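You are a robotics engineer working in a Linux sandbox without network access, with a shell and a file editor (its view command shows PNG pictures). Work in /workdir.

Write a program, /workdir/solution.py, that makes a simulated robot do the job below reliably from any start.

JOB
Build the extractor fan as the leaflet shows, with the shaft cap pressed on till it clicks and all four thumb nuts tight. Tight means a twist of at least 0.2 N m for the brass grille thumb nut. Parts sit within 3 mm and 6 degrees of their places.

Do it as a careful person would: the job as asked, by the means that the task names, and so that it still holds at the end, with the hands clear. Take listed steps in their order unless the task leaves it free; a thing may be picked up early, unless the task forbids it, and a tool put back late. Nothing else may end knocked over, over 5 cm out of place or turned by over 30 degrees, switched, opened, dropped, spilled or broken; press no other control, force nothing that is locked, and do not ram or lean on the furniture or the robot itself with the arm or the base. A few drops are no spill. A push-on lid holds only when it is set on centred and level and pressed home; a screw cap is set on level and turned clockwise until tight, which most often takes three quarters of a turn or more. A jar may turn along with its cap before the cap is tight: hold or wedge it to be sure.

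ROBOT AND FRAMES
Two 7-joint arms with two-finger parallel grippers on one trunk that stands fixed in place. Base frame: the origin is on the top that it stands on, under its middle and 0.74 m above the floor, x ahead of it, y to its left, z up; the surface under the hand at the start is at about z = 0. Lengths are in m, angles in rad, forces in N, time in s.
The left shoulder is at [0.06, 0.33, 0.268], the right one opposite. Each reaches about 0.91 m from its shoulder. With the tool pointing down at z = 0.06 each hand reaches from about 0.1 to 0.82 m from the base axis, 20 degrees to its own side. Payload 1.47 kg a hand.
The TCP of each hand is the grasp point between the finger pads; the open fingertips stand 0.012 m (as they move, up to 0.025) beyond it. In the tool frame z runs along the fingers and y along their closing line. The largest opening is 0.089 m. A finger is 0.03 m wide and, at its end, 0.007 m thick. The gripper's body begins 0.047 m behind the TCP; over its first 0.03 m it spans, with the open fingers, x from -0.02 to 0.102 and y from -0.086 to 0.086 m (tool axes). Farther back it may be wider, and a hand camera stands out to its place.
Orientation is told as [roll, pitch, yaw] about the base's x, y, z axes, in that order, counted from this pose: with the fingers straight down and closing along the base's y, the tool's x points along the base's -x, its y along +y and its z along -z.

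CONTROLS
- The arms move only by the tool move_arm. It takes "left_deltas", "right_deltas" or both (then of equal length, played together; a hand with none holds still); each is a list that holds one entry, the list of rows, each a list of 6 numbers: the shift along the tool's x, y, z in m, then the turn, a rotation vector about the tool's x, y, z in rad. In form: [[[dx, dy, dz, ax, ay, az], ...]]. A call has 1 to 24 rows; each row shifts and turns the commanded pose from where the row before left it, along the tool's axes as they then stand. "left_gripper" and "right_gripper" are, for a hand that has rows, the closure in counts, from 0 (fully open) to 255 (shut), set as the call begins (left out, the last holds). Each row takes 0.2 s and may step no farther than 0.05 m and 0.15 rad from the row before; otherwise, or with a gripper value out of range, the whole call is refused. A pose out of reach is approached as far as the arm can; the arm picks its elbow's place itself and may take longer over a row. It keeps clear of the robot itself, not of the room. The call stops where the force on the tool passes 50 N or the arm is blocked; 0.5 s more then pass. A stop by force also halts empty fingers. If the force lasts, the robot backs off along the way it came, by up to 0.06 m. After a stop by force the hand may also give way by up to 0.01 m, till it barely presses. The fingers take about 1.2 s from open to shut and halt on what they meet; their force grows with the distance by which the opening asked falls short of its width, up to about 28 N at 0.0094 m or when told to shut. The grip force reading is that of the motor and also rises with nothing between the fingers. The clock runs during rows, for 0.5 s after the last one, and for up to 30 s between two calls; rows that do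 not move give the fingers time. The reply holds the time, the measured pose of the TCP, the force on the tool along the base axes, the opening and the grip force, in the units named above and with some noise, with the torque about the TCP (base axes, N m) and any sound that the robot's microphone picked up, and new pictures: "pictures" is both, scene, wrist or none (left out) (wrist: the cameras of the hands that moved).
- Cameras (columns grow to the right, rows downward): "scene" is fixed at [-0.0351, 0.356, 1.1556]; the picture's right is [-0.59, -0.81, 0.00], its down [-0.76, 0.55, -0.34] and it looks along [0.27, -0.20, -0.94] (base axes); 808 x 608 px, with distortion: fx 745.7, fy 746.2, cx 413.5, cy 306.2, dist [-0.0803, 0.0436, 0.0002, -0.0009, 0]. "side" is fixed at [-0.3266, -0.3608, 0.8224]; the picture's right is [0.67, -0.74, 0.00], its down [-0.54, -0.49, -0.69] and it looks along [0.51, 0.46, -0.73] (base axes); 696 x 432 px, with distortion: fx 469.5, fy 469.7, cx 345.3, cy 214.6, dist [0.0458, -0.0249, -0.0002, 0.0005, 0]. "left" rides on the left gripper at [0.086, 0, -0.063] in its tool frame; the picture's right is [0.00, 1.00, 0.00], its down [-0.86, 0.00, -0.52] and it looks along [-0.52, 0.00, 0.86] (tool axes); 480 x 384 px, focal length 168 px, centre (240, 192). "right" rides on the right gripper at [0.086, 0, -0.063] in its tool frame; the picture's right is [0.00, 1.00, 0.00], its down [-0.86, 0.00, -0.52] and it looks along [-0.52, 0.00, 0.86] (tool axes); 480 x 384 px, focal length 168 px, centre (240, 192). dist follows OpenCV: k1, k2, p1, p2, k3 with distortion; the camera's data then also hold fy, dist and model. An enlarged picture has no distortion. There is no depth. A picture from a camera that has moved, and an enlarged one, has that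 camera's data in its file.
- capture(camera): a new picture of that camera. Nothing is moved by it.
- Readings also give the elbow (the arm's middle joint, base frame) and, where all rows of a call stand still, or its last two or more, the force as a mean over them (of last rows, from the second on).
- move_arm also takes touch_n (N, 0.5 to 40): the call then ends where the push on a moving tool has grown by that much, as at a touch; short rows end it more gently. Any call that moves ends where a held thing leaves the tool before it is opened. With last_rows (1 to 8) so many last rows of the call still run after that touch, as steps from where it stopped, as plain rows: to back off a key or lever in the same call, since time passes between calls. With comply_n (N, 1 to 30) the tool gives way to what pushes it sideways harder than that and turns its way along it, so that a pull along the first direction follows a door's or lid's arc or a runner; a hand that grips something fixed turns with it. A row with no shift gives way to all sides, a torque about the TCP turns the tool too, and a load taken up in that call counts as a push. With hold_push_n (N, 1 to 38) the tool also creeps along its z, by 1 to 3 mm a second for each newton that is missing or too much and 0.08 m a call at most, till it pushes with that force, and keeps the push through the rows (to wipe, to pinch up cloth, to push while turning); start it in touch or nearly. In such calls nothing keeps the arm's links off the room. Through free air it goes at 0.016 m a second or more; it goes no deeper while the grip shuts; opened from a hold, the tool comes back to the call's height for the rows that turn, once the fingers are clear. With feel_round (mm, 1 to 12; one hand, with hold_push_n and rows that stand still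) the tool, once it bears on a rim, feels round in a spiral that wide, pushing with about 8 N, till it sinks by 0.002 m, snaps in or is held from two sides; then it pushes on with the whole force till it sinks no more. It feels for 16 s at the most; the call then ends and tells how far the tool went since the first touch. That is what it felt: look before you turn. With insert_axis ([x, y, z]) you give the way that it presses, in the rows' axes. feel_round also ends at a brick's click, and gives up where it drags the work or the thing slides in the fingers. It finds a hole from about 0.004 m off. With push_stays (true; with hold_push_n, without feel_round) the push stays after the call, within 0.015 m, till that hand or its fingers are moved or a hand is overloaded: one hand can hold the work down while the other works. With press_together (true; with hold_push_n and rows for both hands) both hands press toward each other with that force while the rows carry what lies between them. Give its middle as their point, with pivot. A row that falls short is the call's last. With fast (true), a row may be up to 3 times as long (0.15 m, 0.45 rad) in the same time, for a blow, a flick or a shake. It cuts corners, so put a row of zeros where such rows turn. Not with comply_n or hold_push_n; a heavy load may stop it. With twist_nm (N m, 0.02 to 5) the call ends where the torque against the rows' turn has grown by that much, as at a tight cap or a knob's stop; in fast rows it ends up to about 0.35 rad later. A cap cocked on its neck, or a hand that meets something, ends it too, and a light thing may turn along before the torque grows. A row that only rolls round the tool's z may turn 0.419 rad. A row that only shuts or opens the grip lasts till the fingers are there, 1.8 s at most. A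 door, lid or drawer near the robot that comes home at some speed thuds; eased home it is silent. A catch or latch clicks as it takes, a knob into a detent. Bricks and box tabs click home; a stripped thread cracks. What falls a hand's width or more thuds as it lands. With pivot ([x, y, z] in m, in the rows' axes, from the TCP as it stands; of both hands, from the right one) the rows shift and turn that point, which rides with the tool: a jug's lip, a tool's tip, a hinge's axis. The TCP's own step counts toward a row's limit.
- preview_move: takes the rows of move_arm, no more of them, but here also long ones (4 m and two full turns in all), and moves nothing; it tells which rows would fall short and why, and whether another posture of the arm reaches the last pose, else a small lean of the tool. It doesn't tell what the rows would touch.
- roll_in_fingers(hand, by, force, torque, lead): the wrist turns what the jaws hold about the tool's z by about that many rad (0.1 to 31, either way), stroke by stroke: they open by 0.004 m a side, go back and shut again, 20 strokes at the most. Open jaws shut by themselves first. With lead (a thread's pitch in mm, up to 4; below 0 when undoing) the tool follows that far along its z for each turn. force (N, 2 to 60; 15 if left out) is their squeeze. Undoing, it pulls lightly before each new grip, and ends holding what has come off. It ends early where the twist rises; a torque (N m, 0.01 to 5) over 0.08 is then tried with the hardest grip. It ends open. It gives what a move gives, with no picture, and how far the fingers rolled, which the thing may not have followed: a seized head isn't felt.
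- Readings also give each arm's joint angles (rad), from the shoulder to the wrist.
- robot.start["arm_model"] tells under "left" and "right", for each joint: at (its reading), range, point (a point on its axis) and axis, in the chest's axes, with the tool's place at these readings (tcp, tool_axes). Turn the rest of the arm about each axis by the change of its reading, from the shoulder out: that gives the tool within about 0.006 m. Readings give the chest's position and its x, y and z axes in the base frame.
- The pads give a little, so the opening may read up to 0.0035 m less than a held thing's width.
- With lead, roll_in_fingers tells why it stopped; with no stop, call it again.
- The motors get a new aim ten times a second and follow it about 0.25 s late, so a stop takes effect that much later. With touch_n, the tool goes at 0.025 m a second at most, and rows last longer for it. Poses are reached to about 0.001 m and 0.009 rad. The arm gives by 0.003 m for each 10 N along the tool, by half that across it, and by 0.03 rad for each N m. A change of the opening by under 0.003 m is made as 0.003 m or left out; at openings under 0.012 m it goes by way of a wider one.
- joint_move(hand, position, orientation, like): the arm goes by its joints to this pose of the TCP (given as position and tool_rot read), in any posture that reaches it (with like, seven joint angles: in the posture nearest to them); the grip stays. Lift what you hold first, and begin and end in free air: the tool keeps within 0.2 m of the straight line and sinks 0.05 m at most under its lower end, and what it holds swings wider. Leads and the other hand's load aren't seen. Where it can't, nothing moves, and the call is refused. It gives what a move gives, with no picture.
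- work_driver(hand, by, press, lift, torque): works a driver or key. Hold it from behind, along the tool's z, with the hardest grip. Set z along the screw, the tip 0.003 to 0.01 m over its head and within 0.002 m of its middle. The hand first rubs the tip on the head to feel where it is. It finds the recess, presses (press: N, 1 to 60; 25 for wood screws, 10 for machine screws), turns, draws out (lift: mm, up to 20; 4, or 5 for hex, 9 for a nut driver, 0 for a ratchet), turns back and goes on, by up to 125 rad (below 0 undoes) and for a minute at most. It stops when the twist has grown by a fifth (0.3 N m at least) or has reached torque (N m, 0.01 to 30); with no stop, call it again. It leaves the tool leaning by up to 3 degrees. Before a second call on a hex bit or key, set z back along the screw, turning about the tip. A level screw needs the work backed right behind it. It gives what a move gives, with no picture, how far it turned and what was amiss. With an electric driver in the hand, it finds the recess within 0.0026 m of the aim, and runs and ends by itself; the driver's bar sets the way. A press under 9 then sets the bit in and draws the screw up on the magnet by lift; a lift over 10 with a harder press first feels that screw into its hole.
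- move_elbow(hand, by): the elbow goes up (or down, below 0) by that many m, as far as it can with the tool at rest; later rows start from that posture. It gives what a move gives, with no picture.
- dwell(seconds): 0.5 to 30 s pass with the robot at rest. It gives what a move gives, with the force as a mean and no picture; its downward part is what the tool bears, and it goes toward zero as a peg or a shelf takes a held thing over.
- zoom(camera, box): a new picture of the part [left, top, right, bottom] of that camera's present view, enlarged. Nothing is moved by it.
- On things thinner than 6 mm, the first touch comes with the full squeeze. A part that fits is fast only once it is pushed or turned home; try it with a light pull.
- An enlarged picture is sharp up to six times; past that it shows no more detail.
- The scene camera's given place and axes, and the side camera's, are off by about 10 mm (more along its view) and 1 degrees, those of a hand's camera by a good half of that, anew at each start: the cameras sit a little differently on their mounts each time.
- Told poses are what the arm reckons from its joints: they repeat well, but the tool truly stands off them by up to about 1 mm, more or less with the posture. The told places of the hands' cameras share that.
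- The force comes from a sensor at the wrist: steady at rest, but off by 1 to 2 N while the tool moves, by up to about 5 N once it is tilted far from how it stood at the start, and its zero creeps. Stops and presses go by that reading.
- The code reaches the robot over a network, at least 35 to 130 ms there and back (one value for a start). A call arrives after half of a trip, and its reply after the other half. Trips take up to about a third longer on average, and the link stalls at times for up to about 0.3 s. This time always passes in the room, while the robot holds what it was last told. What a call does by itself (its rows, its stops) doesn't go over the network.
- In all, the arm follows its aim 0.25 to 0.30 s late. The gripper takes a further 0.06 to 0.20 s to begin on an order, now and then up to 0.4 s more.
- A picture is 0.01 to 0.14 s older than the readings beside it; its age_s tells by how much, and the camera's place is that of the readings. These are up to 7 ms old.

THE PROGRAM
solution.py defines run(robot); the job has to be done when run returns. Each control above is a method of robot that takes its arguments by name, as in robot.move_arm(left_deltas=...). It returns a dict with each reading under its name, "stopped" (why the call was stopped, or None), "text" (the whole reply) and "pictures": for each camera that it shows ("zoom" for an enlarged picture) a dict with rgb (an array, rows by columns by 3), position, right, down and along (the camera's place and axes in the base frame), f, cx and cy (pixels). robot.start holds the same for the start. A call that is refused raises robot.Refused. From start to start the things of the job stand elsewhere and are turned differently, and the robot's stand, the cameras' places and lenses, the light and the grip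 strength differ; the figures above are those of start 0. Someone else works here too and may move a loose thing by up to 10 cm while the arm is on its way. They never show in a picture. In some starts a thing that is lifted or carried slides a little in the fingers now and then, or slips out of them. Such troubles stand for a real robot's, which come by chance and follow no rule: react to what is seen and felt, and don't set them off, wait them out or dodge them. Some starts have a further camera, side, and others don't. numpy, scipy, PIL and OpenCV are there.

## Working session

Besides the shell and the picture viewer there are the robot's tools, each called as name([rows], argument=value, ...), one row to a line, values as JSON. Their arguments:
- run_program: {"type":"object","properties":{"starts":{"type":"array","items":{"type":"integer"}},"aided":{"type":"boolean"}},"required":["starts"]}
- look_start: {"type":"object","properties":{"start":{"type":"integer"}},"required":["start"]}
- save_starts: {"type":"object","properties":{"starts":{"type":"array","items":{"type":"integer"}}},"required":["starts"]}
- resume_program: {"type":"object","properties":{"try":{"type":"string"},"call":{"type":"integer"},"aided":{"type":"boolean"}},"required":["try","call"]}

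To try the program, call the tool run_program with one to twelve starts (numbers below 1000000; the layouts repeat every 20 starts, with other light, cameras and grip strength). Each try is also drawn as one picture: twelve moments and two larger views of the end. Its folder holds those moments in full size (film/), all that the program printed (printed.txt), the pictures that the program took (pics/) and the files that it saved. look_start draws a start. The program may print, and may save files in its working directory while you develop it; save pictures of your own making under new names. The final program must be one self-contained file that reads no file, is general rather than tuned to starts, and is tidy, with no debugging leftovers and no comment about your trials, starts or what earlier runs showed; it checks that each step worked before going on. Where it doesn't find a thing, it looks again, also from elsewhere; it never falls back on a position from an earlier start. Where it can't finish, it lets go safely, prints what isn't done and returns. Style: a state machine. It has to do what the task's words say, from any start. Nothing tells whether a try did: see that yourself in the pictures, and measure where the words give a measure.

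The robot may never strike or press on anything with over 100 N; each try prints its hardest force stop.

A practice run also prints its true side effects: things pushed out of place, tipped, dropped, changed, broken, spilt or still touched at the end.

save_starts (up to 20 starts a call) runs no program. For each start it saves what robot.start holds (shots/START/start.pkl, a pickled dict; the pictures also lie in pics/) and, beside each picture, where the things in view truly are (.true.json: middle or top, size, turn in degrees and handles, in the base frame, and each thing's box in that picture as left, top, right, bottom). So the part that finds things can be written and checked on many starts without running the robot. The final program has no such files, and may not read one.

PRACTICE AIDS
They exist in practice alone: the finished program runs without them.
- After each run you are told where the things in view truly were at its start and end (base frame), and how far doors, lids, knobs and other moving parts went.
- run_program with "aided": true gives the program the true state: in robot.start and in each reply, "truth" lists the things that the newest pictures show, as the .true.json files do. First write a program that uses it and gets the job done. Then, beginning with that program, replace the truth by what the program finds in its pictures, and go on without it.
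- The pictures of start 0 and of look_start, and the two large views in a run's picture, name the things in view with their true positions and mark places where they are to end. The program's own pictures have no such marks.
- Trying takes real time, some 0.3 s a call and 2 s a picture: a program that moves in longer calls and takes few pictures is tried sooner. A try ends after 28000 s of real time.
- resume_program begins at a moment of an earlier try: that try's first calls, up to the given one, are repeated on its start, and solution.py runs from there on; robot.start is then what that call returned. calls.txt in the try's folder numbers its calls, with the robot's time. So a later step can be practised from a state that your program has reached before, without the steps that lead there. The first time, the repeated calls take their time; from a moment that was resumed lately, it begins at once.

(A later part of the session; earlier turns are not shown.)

View /workdir/runs/003_start3/film.png

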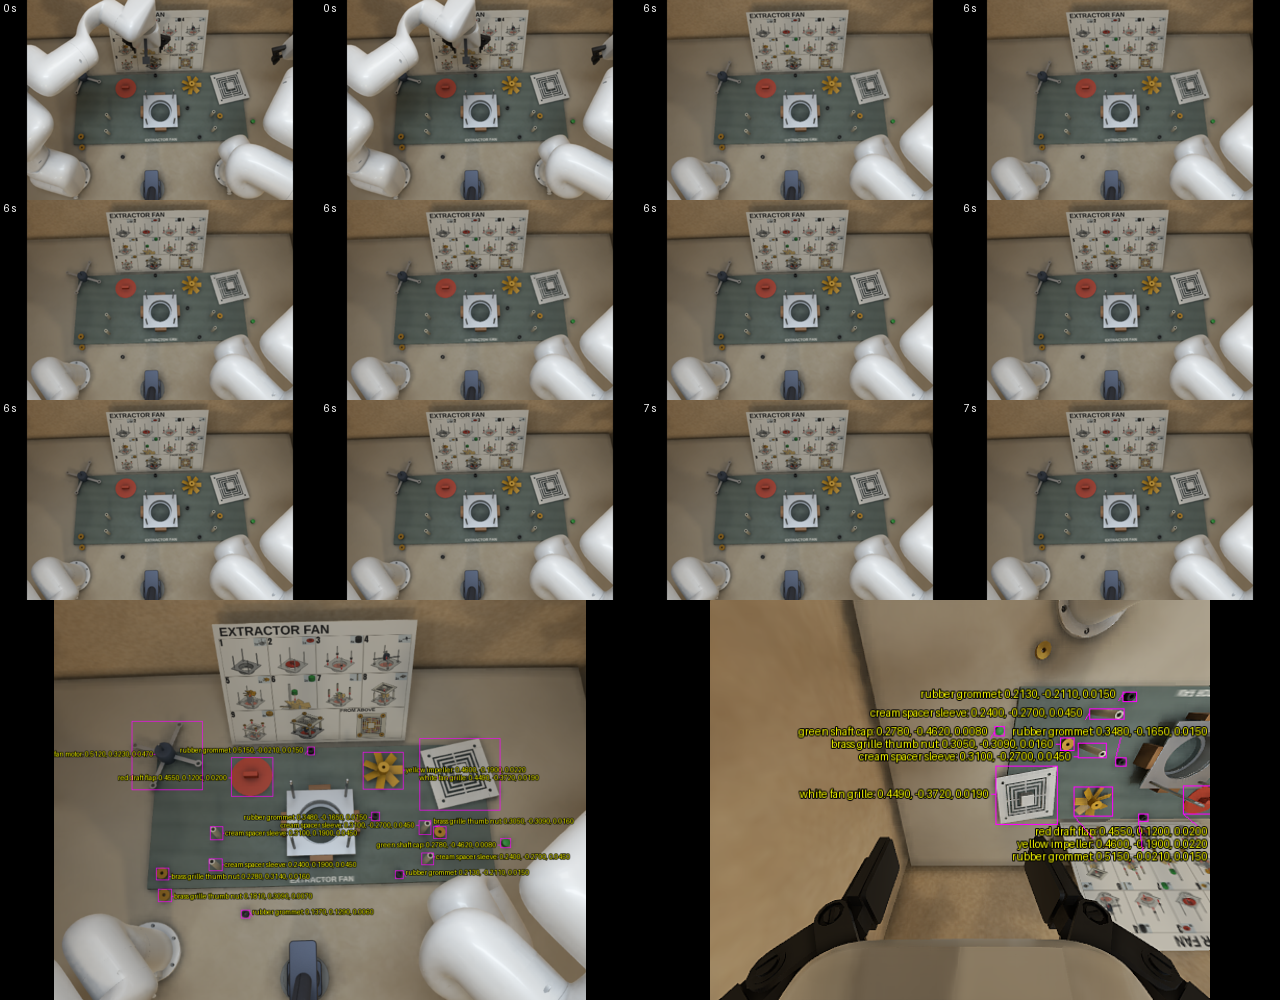

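```bash
cd /workdir && ls -R runs/003_start3; cat runs/003_start3/calls.txt | cut -c1-300
```

```text
runs/003_start3:
calls.txt
film
film.png
pics
printed.txt
solution.py

runs/003_start3/film:
00_0s.png
01_0s.png
02_6s.png
03_6s.png
04_6s.png
05_6s.png
06_6s.png
07_6s.png
08_6s.png
09_6s.png
10_7s.png
11_7s.png

runs/003_start3/pics:
000_left.json
000_left.png
000_right.json
000_right.png
000_scene.json
000_scene.png
000_side.json
000_side.png
004_scene.json
004_scene.png
005_zoom.json
005_zoom.png
006_zoom.json
006_zoom.png
007_zoom.json
007_zoom.png
008_zoom.json
008_zoom.png
009_zoom.json
009_zoom.png
010_zoom.json
010_zoom.png
011_zoom.json
011_zoom.png
012_zoom.json
012_zoom.png
1 3.6 s move_arm
2 5.7 s move_arm
3 5.8 s capture
4 6.0 s zoom
5 6.2 s zoom
6 6.3 s zoom
7 6.5 s zoom
8 6.6 s zoom
9 6.9 s zoom
10 7.0 s zoom
11 7.2 s zoom
```

View /workdir/runs/003_start3/pics/005_zoom.png

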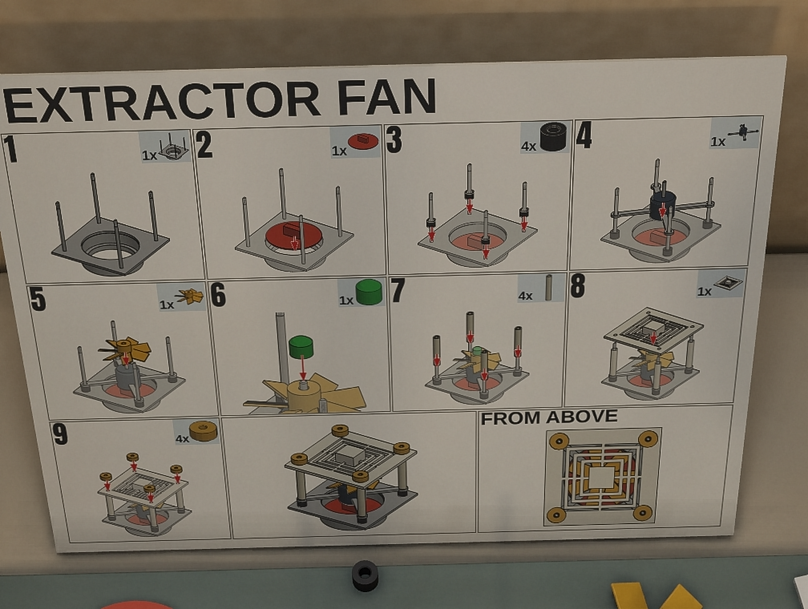

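View /workdir/runs/003_start3/pics/006_zoom.png

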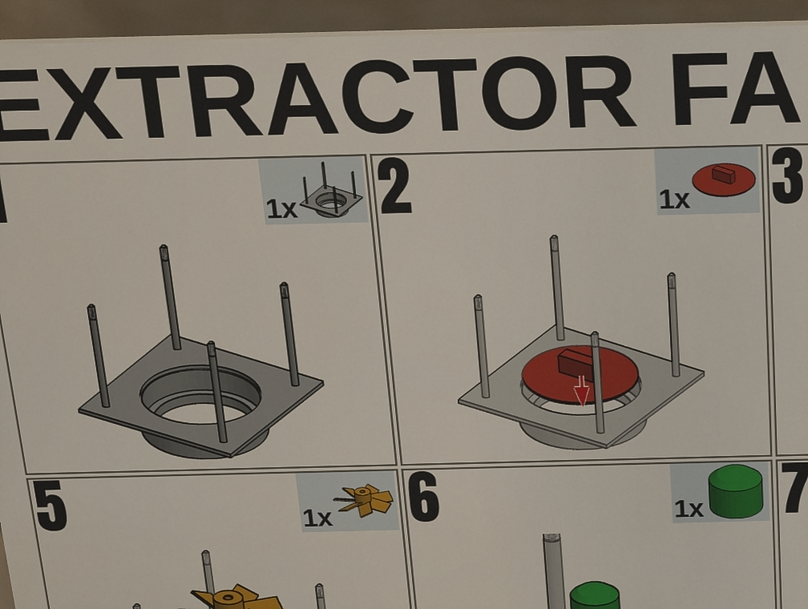

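View /workdir/runs/003_start3/pics/007_zoom.png

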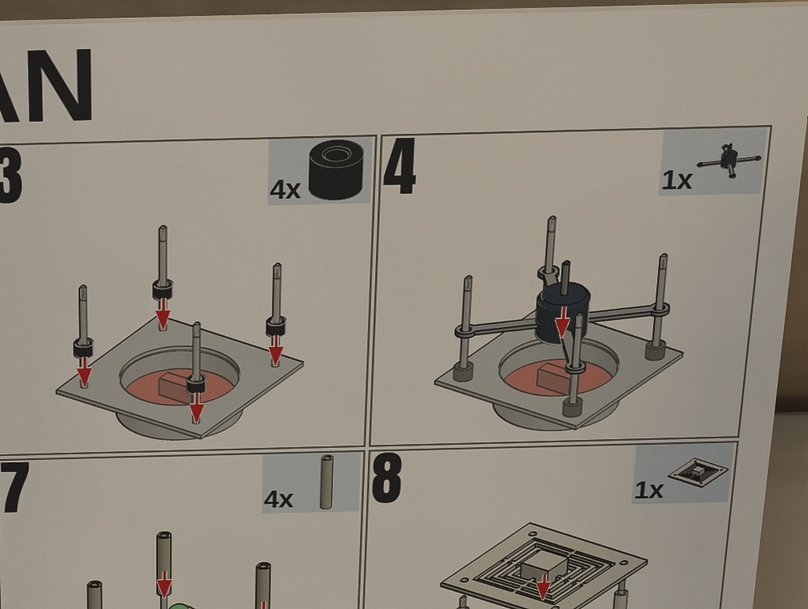

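View /workdir/runs/003_start3/pics/008_zoom.png

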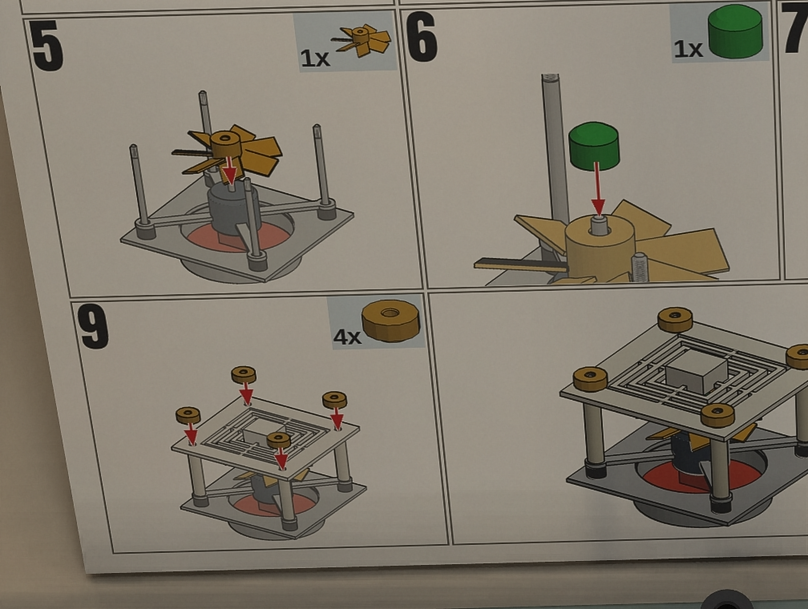

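View /workdir/runs/003_start3/pics/009_zoom.png

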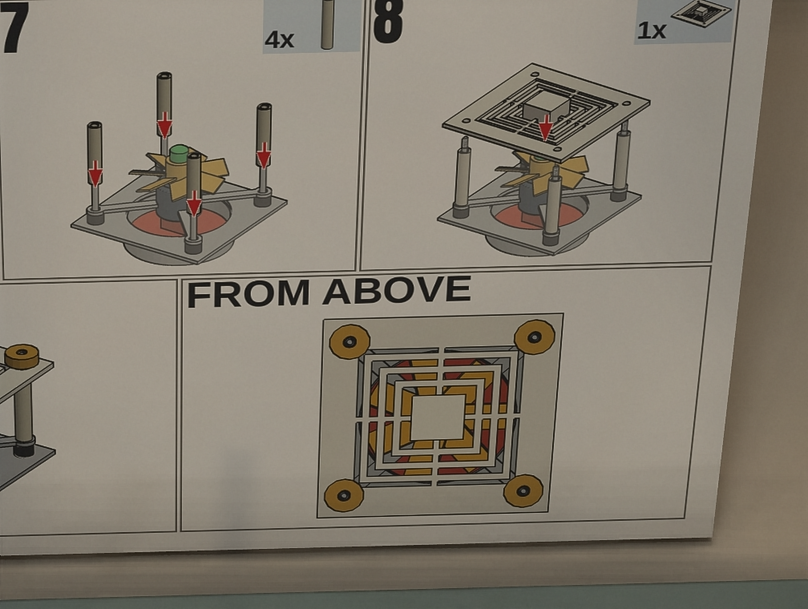

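View /workdir/runs/003_start3/pics/010_zoom.png

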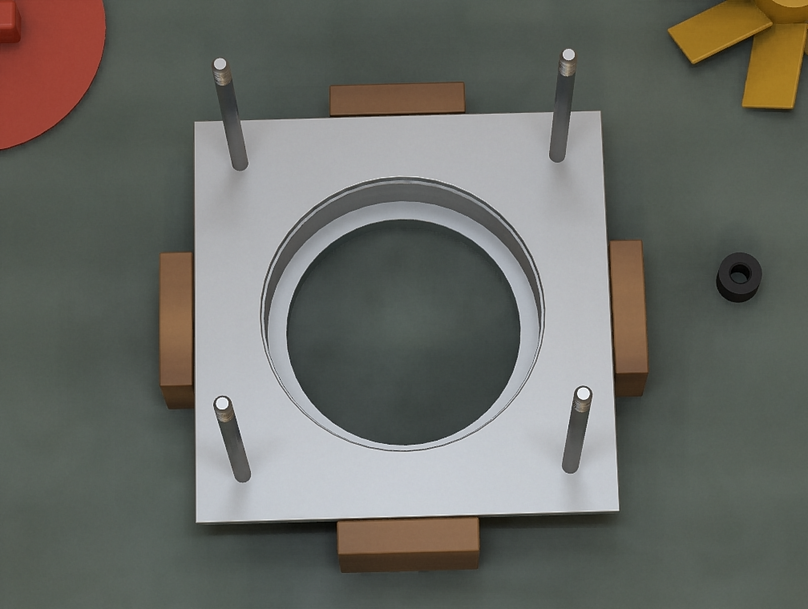

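View /workdir/runs/003_start3/pics/011_zoom.png

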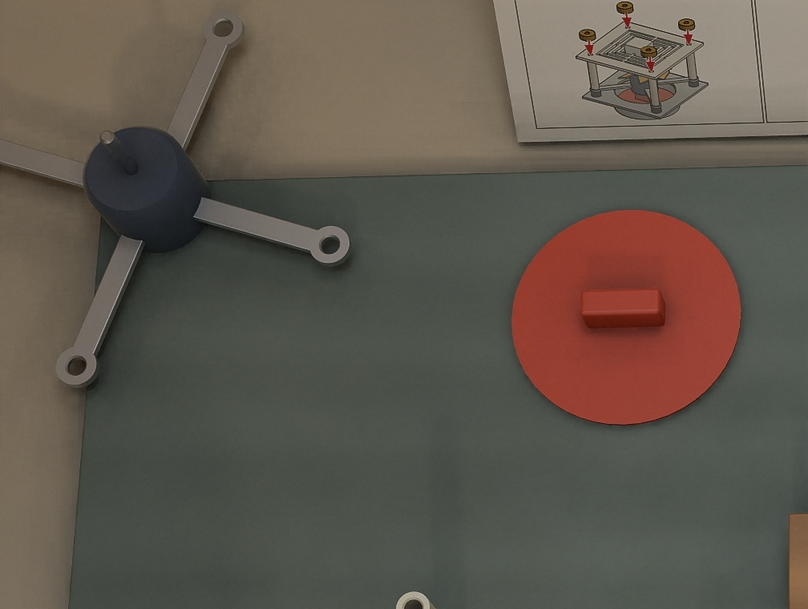

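View /workdir/runs/003_start3/pics/012_zoom.png

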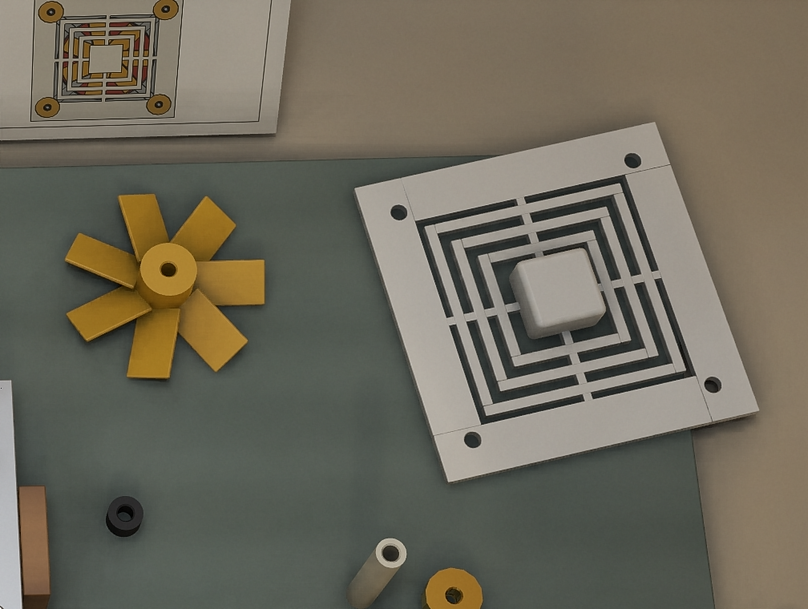

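```bash
cd /workdir && python3 -c "
from PIL import Image
M=Image.new('RGB',(3*600,2*400))
for i,s in enumerate([0,1,3,7,14,18]):
    M.paste(Image.open(f'shots/{s}/pics/000_side.png').resize((600,400)),((i%3)*600,(i//3)*400))
M.save('v/m0.png')
"; python3 -c "
import pickle
for s in range(20):
    d=pickle.load(open(f'/workdir/shots/{s}/start.pkl','rb'))
    print(s,[ (c,p['rgb'].shape[:2],p['f'],p['position'].round(2).tolist()) for c,p in d['pictures'].items() if c in('scene','side')], d['left_joint angles'],d['right_joint angles'])
"
```

```text
0 [('scene', (608, 808), 745.7, [-0.04, 0.36, 1.16]), ('side', (432, 696), 469.5, [-0.33, -0.36, 0.82])] [1.379, -0.74, -0.773, 2.15, -0.49, 1.571, -2.388] [0.768, -0.372, -0.155, 2.142, -0.058, 1.368, -2.508]
1 [('scene', (608, 808), 571.9, [-0.07, -0.28, 0.94]), ('side', (432, 696), 452.1, [0.56, -0.3, 0.94])] [1.136, -0.824, -0.442, 2.185, -0.323, 1.723, -2.368] [0.733, -0.318, 0.08, 1.943, 0.024, 1.517, -2.334]
2 [('scene', (608, 808), 375.0, [-0.09, 0.01, 0.78]), ('side', (432, 696), 376.7, [0.29, 0.15, 1.2])] [0.867, -0.309, -0.213, 2.119, -0.066, 1.326, -2.461] [1.107, -0.742, -0.771, 2.288, -0.496, 1.452, -2.592]
3 [('scene', (608, 808), 752.9, [0.04, -0.05, 1.11]), ('side', (432, 696), 574.4, [0.46, -0.34, 1.45])] [0.284, 0.314, 0.41, 1.545, -0.127, 1.309, -2.431] [-1.117, -0.375, 0.565, 1.981, 0.199, 1.484, 2.541]
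4 [('scene', (608, 808), 752.9, [0.02, -0.05, 1.09]), ('side', (432, 696), 442.4, [0.42, 0.66, 0.91])] [0.487, 0.08, 0.166, 1.726, -0.014, 1.335, -2.485] [1.07, -0.787, -0.412, 2.194, -0.291, 1.686, -2.407]
5 [('scene', (608, 808), 388.5, [-0.08, 0.01, 0.78]), ('side', (432, 696), 451.2, [0.51, 0.74, 0.87])] [1.063, -0.38, -0.377, 2.021, -0.14, 1.48, -2.421] [1.075, -0.642, -0.435, 2.225, -0.257, 1.513, -2.405]
6 [('scene', (608, 808), 736.6, [-0.03, 0.15, 1.05]), ('side', (432, 696), 574.4, [-0.26, -0.46, 1.18])] [0.857, -0.291, -0.201, 2.147, -0.059, 1.283, -2.459] [1.461, -0.48, -0.869, 2.093, -0.368, 1.386, -2.419]
7 [('scene', (608, 808), 335.1, [-0.09, 0.0, 0.78]), ('side', (432, 696), 526.5, [0.24, 0.04, 1.17])] [0.721, -0.113, 0.206, 1.728, 0.023, 1.525, -2.218] [-1.276, -0.396, 0.703, 1.915, 0.257, 1.541, 2.52]
8 [('scene', (608, 808), 734.3, [-0.04, 0.03, 1.12]), ('side', (432, 696), 466.5, [0.55, 0.3, 1.12])] [0.696, -0.199, -0.23, 2.122, -0.047, 1.215, -2.655] [1.075, -0.73, -0.426, 2.199, -0.279, 1.623, -2.407]
9 [('scene', (608, 808), 712.3, [0.03, -0.09, 1.12]), ('side', (432, 696), 574.4, [-0.17, 0.7, 1.27])] [0.408, 0.019, 0.108, 1.859, -0.003, 1.264, -2.621] [1.145, -0.616, -0.66, 2.192, -0.367, 1.468, -2.52]
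10 [('scene', (608, 808), 320.1, [-0.08, 0.0, 0.78]), ('side', (432, 696), 501.5, [0.25, 0.61, 0.99])] [0.567, -0.113, 0.159, 1.855, 0.017, 1.398, -2.417] [-1.353, -0.394, 0.897, 2.108, 0.316, 1.3, 2.559]
11 [('scene', (608, 808), 752.9, [-0.05, -0.01, 1.11]), ('side', (432, 696), 533.5, [0.55, 0.12, 1.1])] [0.435, 0.182, 0.3, 1.672, -0.056, 1.295, -2.396] [-0.92, -0.719, 0.461, 2.208, 0.297, 1.597, 2.588]
12 [('scene', (608, 808), 410.7, [-0.09, 0.02, 0.78]), ('side', (432, 696), 563.0, [0.25, 0.08, 1.14])] [1.319, -0.73, -0.808, 2.3, -0.51, 1.415, -2.402] [1.431, -0.447, -0.864, 2.128, -0.347, 1.332, -2.435]
13 [('scene', (608, 808), 744.4, [-0.03, -0.07, 1.04]), ('side', (432, 696), 394.0, [0.37, 0.57, 0.89])] [0.408, 0.086, 0.248, 1.784, -0.023, 1.276, -2.482] [1.3, -0.885, -0.665, 2.124, -0.506, 1.752, -2.407]
14 [('scene', (608, 808), 752.7, [-0.13, -0.44, 0.86]), ('side', (432, 696), 429.0, [0.5, 0.74, 0.86])] [1.07, -0.445, -0.408, 2.147, -0.175, 1.408, -2.416] [1.319, -0.677, -0.75, 2.149, -0.443, 1.531, -2.428]
15 [('scene', (608, 808), 746.0, [0.04, -0.07, 1.11]), ('side', (432, 696), 523.5, [0.48, 0.58, 0.96])] [0.464, 0.077, 0.187, 1.632, -0.016, 1.433, -2.491] [1.267, -0.815, -0.681, 2.15, -0.478, 1.669, -2.431]
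16 [('scene', (608, 808), 396.3, [-0.09, 0.02, 0.78]), ('side', (432, 696), 428.7, [0.43, 0.79, 0.93])] [0.845, -0.272, -0.178, 2.075, -0.049, 1.335, -2.457] [0.627, -0.653, -0.152, 2.196, -0.093, 1.595, -2.639]
17 [('scene', (608, 808), 752.9, [-0.08, 0.16, 1.09]), ('side', (432, 696), 426.8, [0.52, 0.75, 0.91])] [1.101, -0.469, -0.426, 2.098, -0.19, 1.478, -2.407] [0.846, -0.279, -0.185, 2.124, -0.052, 1.293, -2.459]
18 [('scene', (608, 808), 654.9, [0.59, -0.09, 1.11]), ('side', (432, 696), 574.4, [-0.17, -0.37, 0.87])] [0.723, -0.312, 0.089, 1.923, 0.024, 1.529, -2.337] [0.92, -0.651, -0.517, 2.21, -0.305, 1.52, -2.63]
19 [('scene', (608, 808), 752.9, [-0.01, 0.04, 1.08]), ('side', (432, 696), 457.5, [0.57, 0.68, 0.85])] [0.649, -0.112, 0.084, 1.916, 0.009, 1.335, -2.41] [1.286, -0.778, -0.693, 2.124, -0.468, 1.656, -2.433]
```

View /workdir/v/m0.png

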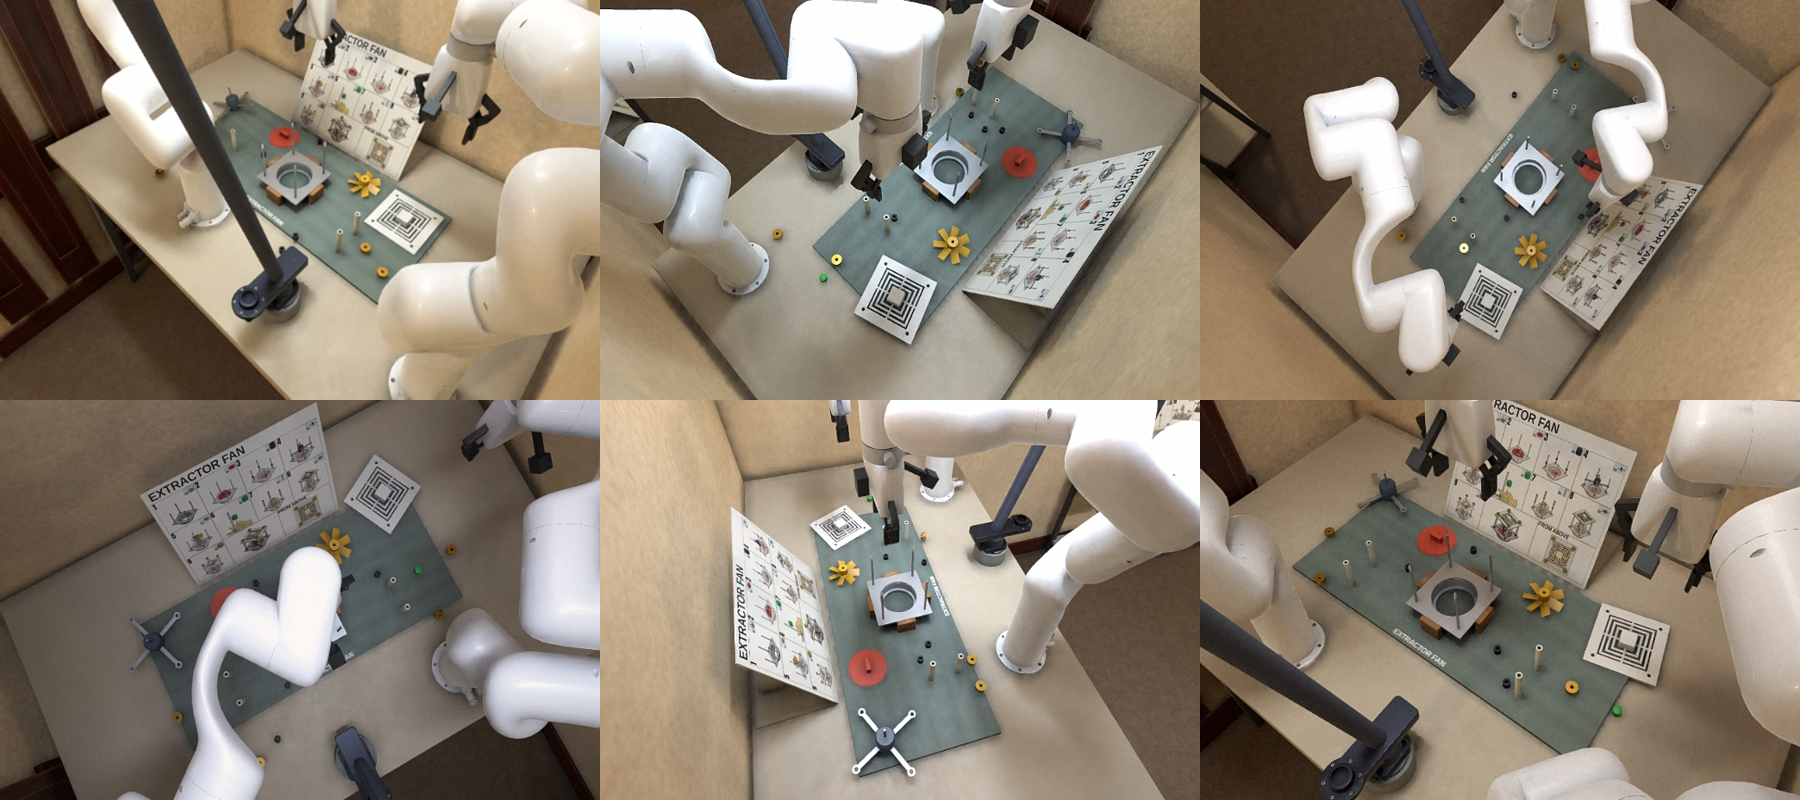

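```bash
cd /workdir && mkdir -p dev && cat > dev/util.py <<'E'
import numpy as np, cv2, json, pickle, glob
from PIL import Image
def load(path):
    d=json.load(open(path.replace('.png','.json')))
    for k in ('position','right','down','along'): d[k]=np.array(d[k])
    d['rgb']=np.array(Image.open(path).convert('RGB'))
    return d
def proj(p,X):
    R=np.array([p['right'],p['down'],p['along']])
    c=(np.asarray(X,float)-p['position'])@R.T
    x,y=c[...,0]/c[...,2],c[...,1]/c[...,2]
    if 'dist' in p:
        k1,k2,p1,p2,k3=p['dist']; r2=x*x+y*y; s=1+k1*r2+k2*r2*r2+k3*r2**3
        x,y=x*s+2*p1*x*y+p2*(r2+2*x*x),y*s+p1*(r2+2*y*y)+2*p2*x*y
    return np.stack([p['cx']+p['f']*x,p['cy']+p.get('fy',p['f'])*y],-1),c[...,2]
def ortho(p,x0,x1,y0,y1,res,z=0):
    xs=np.arange(x1,x0,-res); ys=np.arange(y1,y0,-res)
    X,Y=np.meshgrid(xs,ys,indexing='ij')
    uv,d=proj(p,np.stack([X,Y,X*0+z],-1))
    uv[d<0.01]=-100
    return cv2.remap(p['rgb'],uv[...,0].astype('f4'),uv[...,1].astype('f4'),cv2.INTER_LINEAR)
def truth(s):
    return json.load(open(f'/workdir/shots/{s}/pics/000_scene.true.json'))['things']
def H(s):
    sl=np.array([t['centre'] for t in truth(s) if 'sleeve' in t['name']])
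    return sl.mean(0)[:2]
E
python3 - <<'E'
import sys; sys.path.insert(0,'dev')
from util import *
ims=[]
for s,c in [(7,'side'),(3,'side'),(10,'scene'),(12,'scene')]:
    p=load(f'shots/{s}/pics/000_{c}.png'); h=H(s); print(s,h)
    im=ortho(p,h[0]-0.6,h[0]+0.7,h[1]-0.9,h[1]+0.9,0.002)
    for k in np.arange(-0.8,0.81,0.1):
        u=int((0.9-k)/0.002); cv2.line(im,(u,0),(u,8),(255,255,0),1); cv2.putText(im,f'{k:.1f}',(u-12,22),0,0.35,(255,255,0))
    for k in np.arange(-0.5,0.7,0.1):
        v=int((0.7-k)/0.002); cv2.line(im,(0,v),(8,v),(255,255,0),1); cv2.putText(im,f'{k:.1f}',(10,v+4),0,0.35,(255,255,0))
    ims.append(im[:650,:900])
Image.fromarray(np.vstack([np.hstack(ims[:2]),np.hstack(ims[2:])])).save('v/a.png')
print([tuple(H(s).round(3).tolist()) for s in range(20)])
E
```

```text
7 [ 0.275 -0.04 ]
3 [ 0.275 -0.04 ]
10 [0.275 0.06 ]
12 [0.275 0.16 ]
[(0.225, 0.21), (0.225, 0.21), (0.275, 0.06), (0.275, -0.04), (0.275, 0.06), (0.275, 0.11), (0.225, 0.11), (0.275, -0.04), (0.225, 0.11), (0.225, 0.11), (0.275, 0.06), (0.225, 0.01), (0.275, 0.16), (0.225, 0.01), (0.275, 0.11), (0.275, 0.06), (0.275, 0.16), (0.225, 0.16), (0.275, 0.11), (0.275, 0.06)]
```

View /workdir/v/a.png

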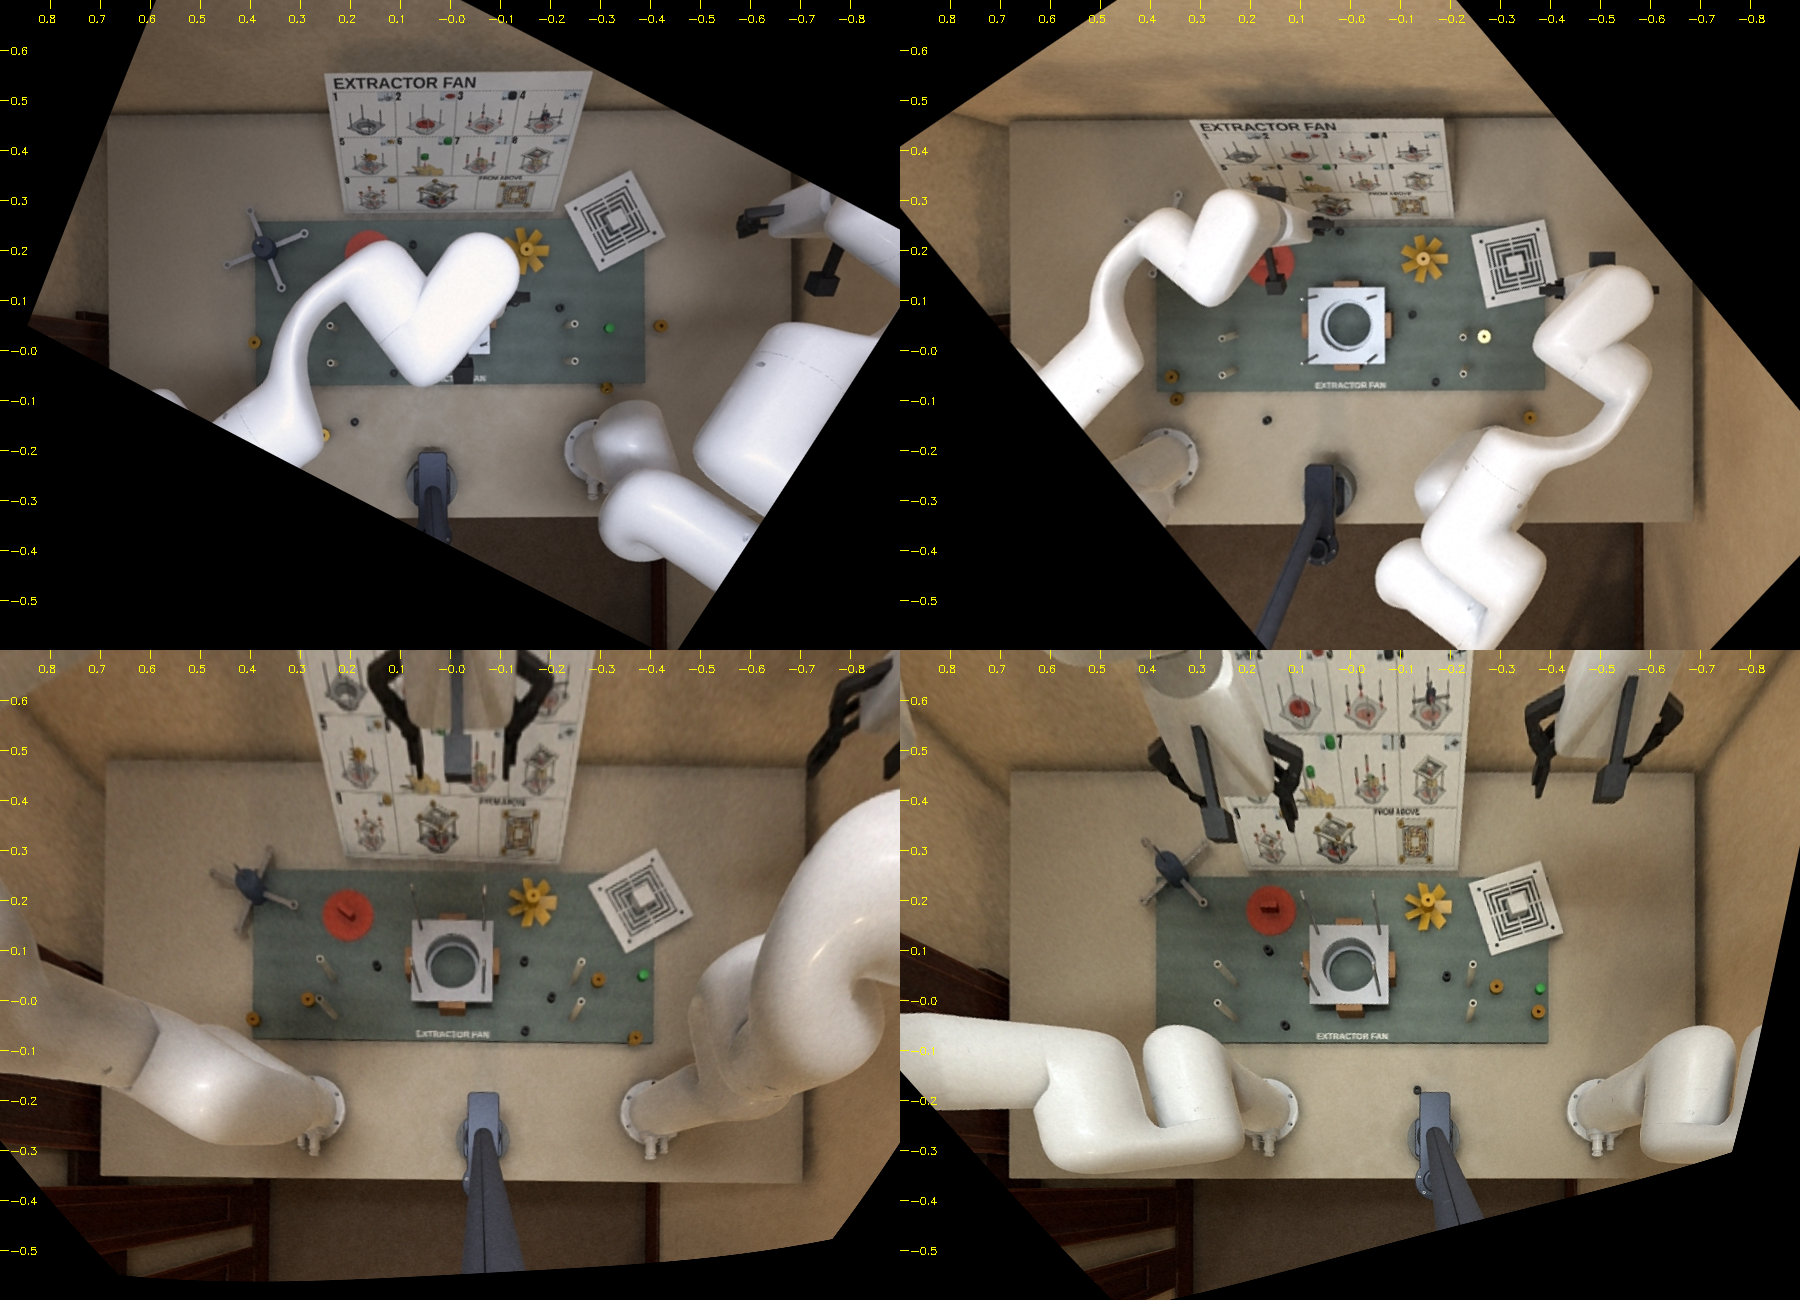

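```bash
cd /workdir && cat > dev/armfit.py <<'E'
import sys; sys.path.insert(0,'/workdir/dev')
from util import *
from scipy.spatial.transform import Rotation as Rot
def caps(m,chest,sign):
    P=np.array(m['point'])+chest; A=np.array(m['axis'],float)
    A[[0,2,4,6]]*=sign
    S=P[1]; up=A[2]; lat=A[1]; E=P[3]; el=A[3]; W=P[4]; fa=A[4]; wl=A[5]; F=P[6]; tz=A[6]
    tcp=np.array(m['tcp'])+chest
    T=np.array(m['tool_axes'])
    Z=np.array([0,0,1.])
    C=[]
    C.append((S-0.268*Z,S,0.048))
    C.append((S-0.02*lat,S+0.085*lat,0.05))
    C.append((S+0.085*lat,S+0.075*lat+0.09*up,0.045))
    C.append((S+0.075*lat+0.09*up,S+0.18*up,0.045))
    C.append((S+0.18*up,E,0.046))
    C.append((E+0.02*el,E-0.075*el,0.046))
    C.append((E-0.075*el,W-0.21*fa,0.045))
    C.append((W-0.21*fa,W-0.14*fa,0.042))
    C.append((W-0.14*fa,W-0.05*fa+0.065*wl,0.03))
    C.append((W-0.05*fa+0.065*wl,W+0.06*wl,0.035))
    C.append((W+0.06*wl,W-0.02*wl,0.04))
    C.append((F-0.13*tz,F,0.04))
    C.append((F,tcp-0.08*tz,0.038))
    return C,P,A
def draw(s,c,scale=1.3):
    d=pickle.load(open(f'/workdir/shots/{s}/start.pkl','rb')); p=d['pictures'][c]
    im=cv2.resize(p['rgb'],None,fx=scale,fy=scale,interpolation=cv2.INTER_CUBIC)
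    for h,sg in(('left',-1),('right',1)):
        C,P,A=caps(d['arm_model'][h],np.array(d['chest position']),sg)
        for a,b,r in C:
            M=np.zeros(im.shape[:2],'u1')
            for t in np.linspace(0,1,15):
                uv,z=proj(p,a+(b-a)*t)
                if z>0.1 and abs(uv).max()<2000: cv2.circle(M,tuple((uv*scale).astype(int).tolist()),int(r/z*p['f']*scale),255,-1)
            cs,_=cv2.findContours(M,0,1); cv2.drawContours(im,cs,-1,(255,0,0),1)
    return im
if __name__=='__main__':
    ims=[draw(s,'side') for s in (3,1,0,14)]
    Image.fromarray(np.vstack([np.hstack(ims[:2]),np.hstack(ims[2:])])).save('/workdir/v/a.png')
    d=pickle.load(open(f'/workdir/shots/0/start.pkl','rb'))
    for h in('left','right'):
        m=d['arm_model'][h]; P=np.array(m['point']); print(np.linalg.norm(np.diff(np.vstack([P,m['tcp']]),axis=0),axis=1))
E
python3 dev/armfit.py
```

```text
[0.         0.29301553 0.05252514 0.3511317  0.         0.12321591
 0.14980007]
[0.         0.29301497 0.0525039  0.35114597 0.         0.12325457
 0.14980003]
```

View /workdir/v/a.png

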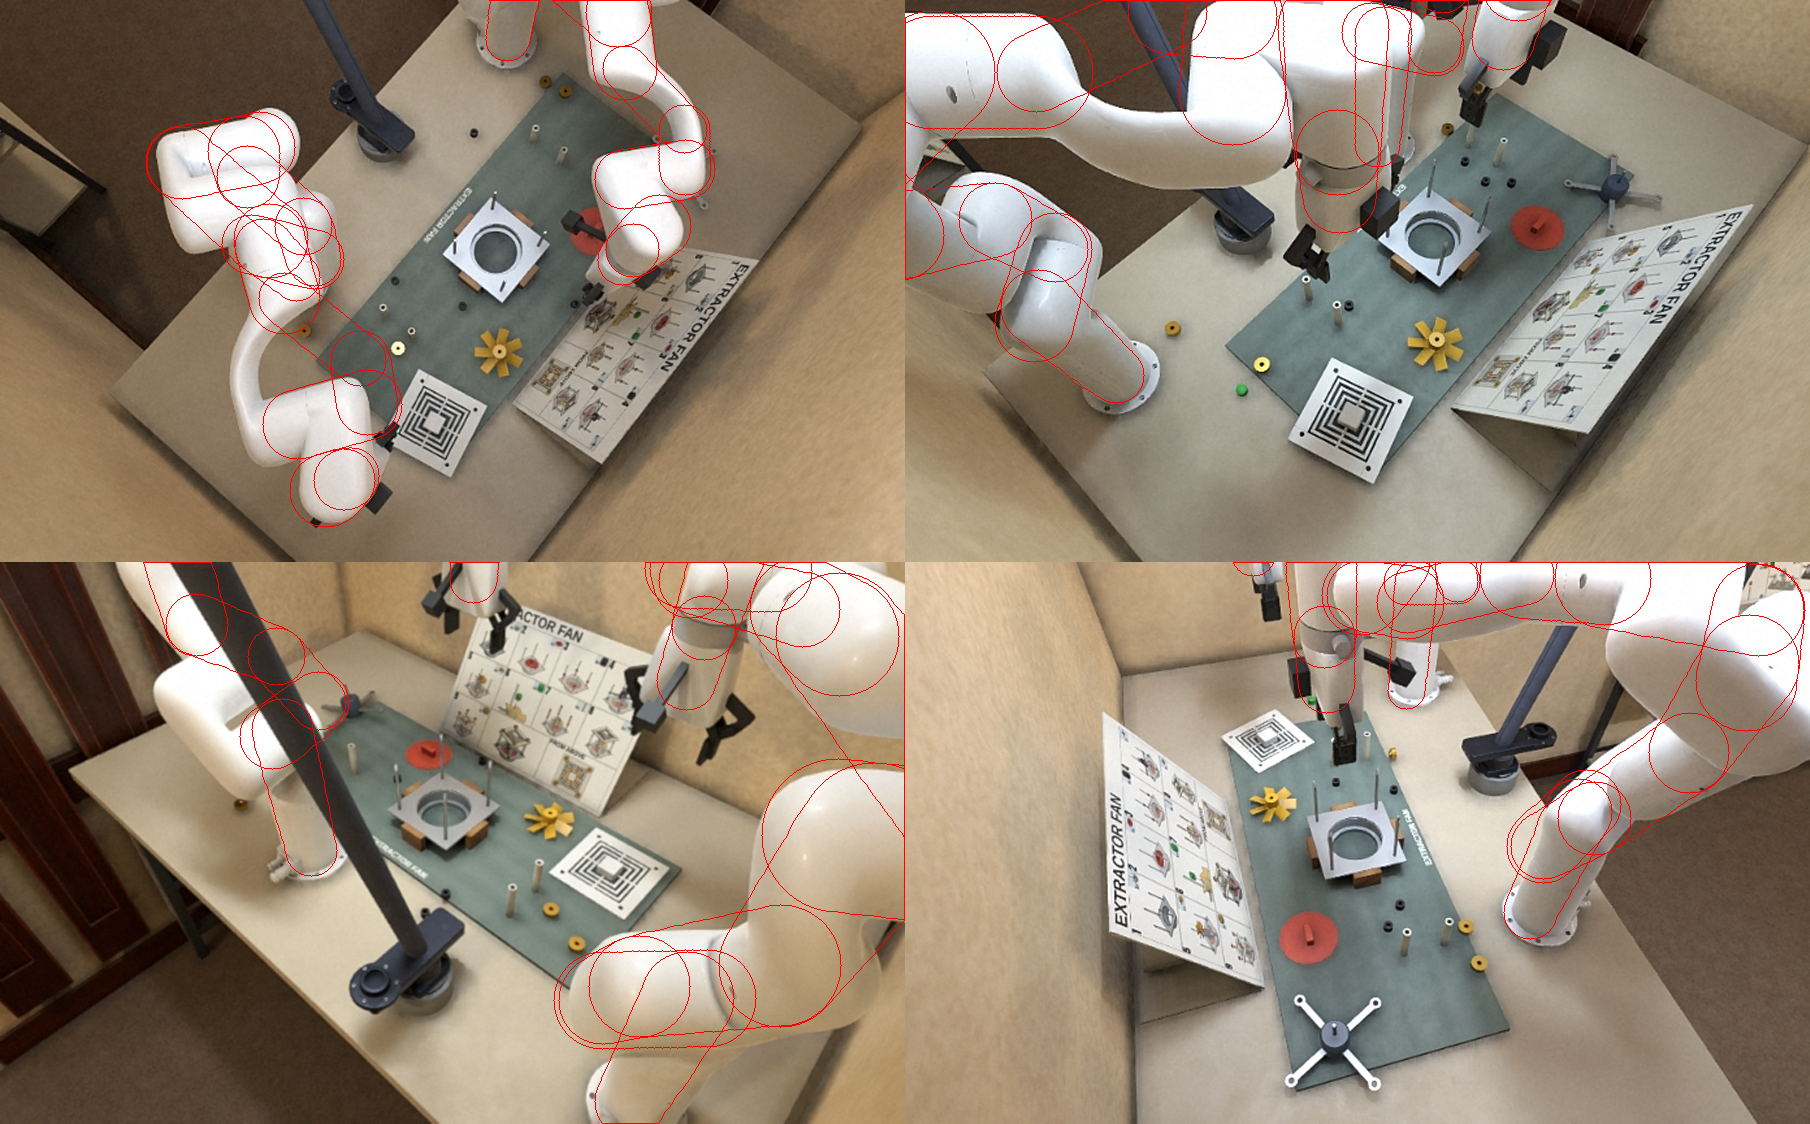

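```bash
cd /workdir && python3 - <<'E'
import re
s=open('dev/armfit.py').read()
a=s.index("    S=P[1]"); b=s.index("    return C,P,A")
s=s[:a]+'''    A[[1,3,5]]*=sign
    S=P[1]; up=A[2]; lat=A[1]; E=P[3]; el=A[3]; W=P[4]; fa=A[4]; wl=A[5]; F=P[6]; tz=A[6]
    tcp=np.array(m['tcp'])+chest
    T=np.array(m['tool_axes'])
    Z=np.array([0,0,1.])
    C=[]
    C.append((S-0.268*Z,S,0.048))
    C.append((S,S+0.085*lat,0.05))
    C.append((S+0.085*lat,S+0.075*lat+0.09*up,0.045))
    C.append((S+0.075*lat+0.09*up,S+0.16*up,0.045))
    C.append((S+0.16*up,E+0.0*el,0.046))
    C.append((E,E-0.085*el,0.046))
    K=W-0.25*fa
    C.append((E-0.08*el,K-0.05*el,0.045))
    C.append((K-0.05*el,W-0.21*fa,0.045))
    C.append((W-0.21*fa,W-0.14*fa,0.042))
    C.append((W-0.14*fa,W-0.05*fa-0.065*wl,0.03))
    C.append((W-0.05*fa-0.065*wl,W-0.06*wl,0.035))
    C.append((W-0.06*wl,W+0.01*wl,0.04))
    C.append((F-0.13*tz,F,0.04))
    C.append((F,tcp-0.08*tz,0.038))
    C.append((tcp-0.07*tz+0.086*T[:,0],tcp-0.07*tz+0.086*T[:,0],0.02))
    C.append((tcp-0.13*tz-0.06*T[:,0],tcp-0.13*tz-0.06*T[:,0],0.025))
'''+s[b:]
s=s.replace("(3,1,0,14)","eval(sys.argv[1])")
open('dev/armfit.py','w').write(s)
E
python3 dev/armfit.py 3,1,9,6
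```

```text
[0.         0.29301553 0.05252514 0.3511317  0.         0.12321591
 0.14980007]
[0.         0.29301497 0.0525039  0.35114597 0.         0.12325457
 0.14980003]
```

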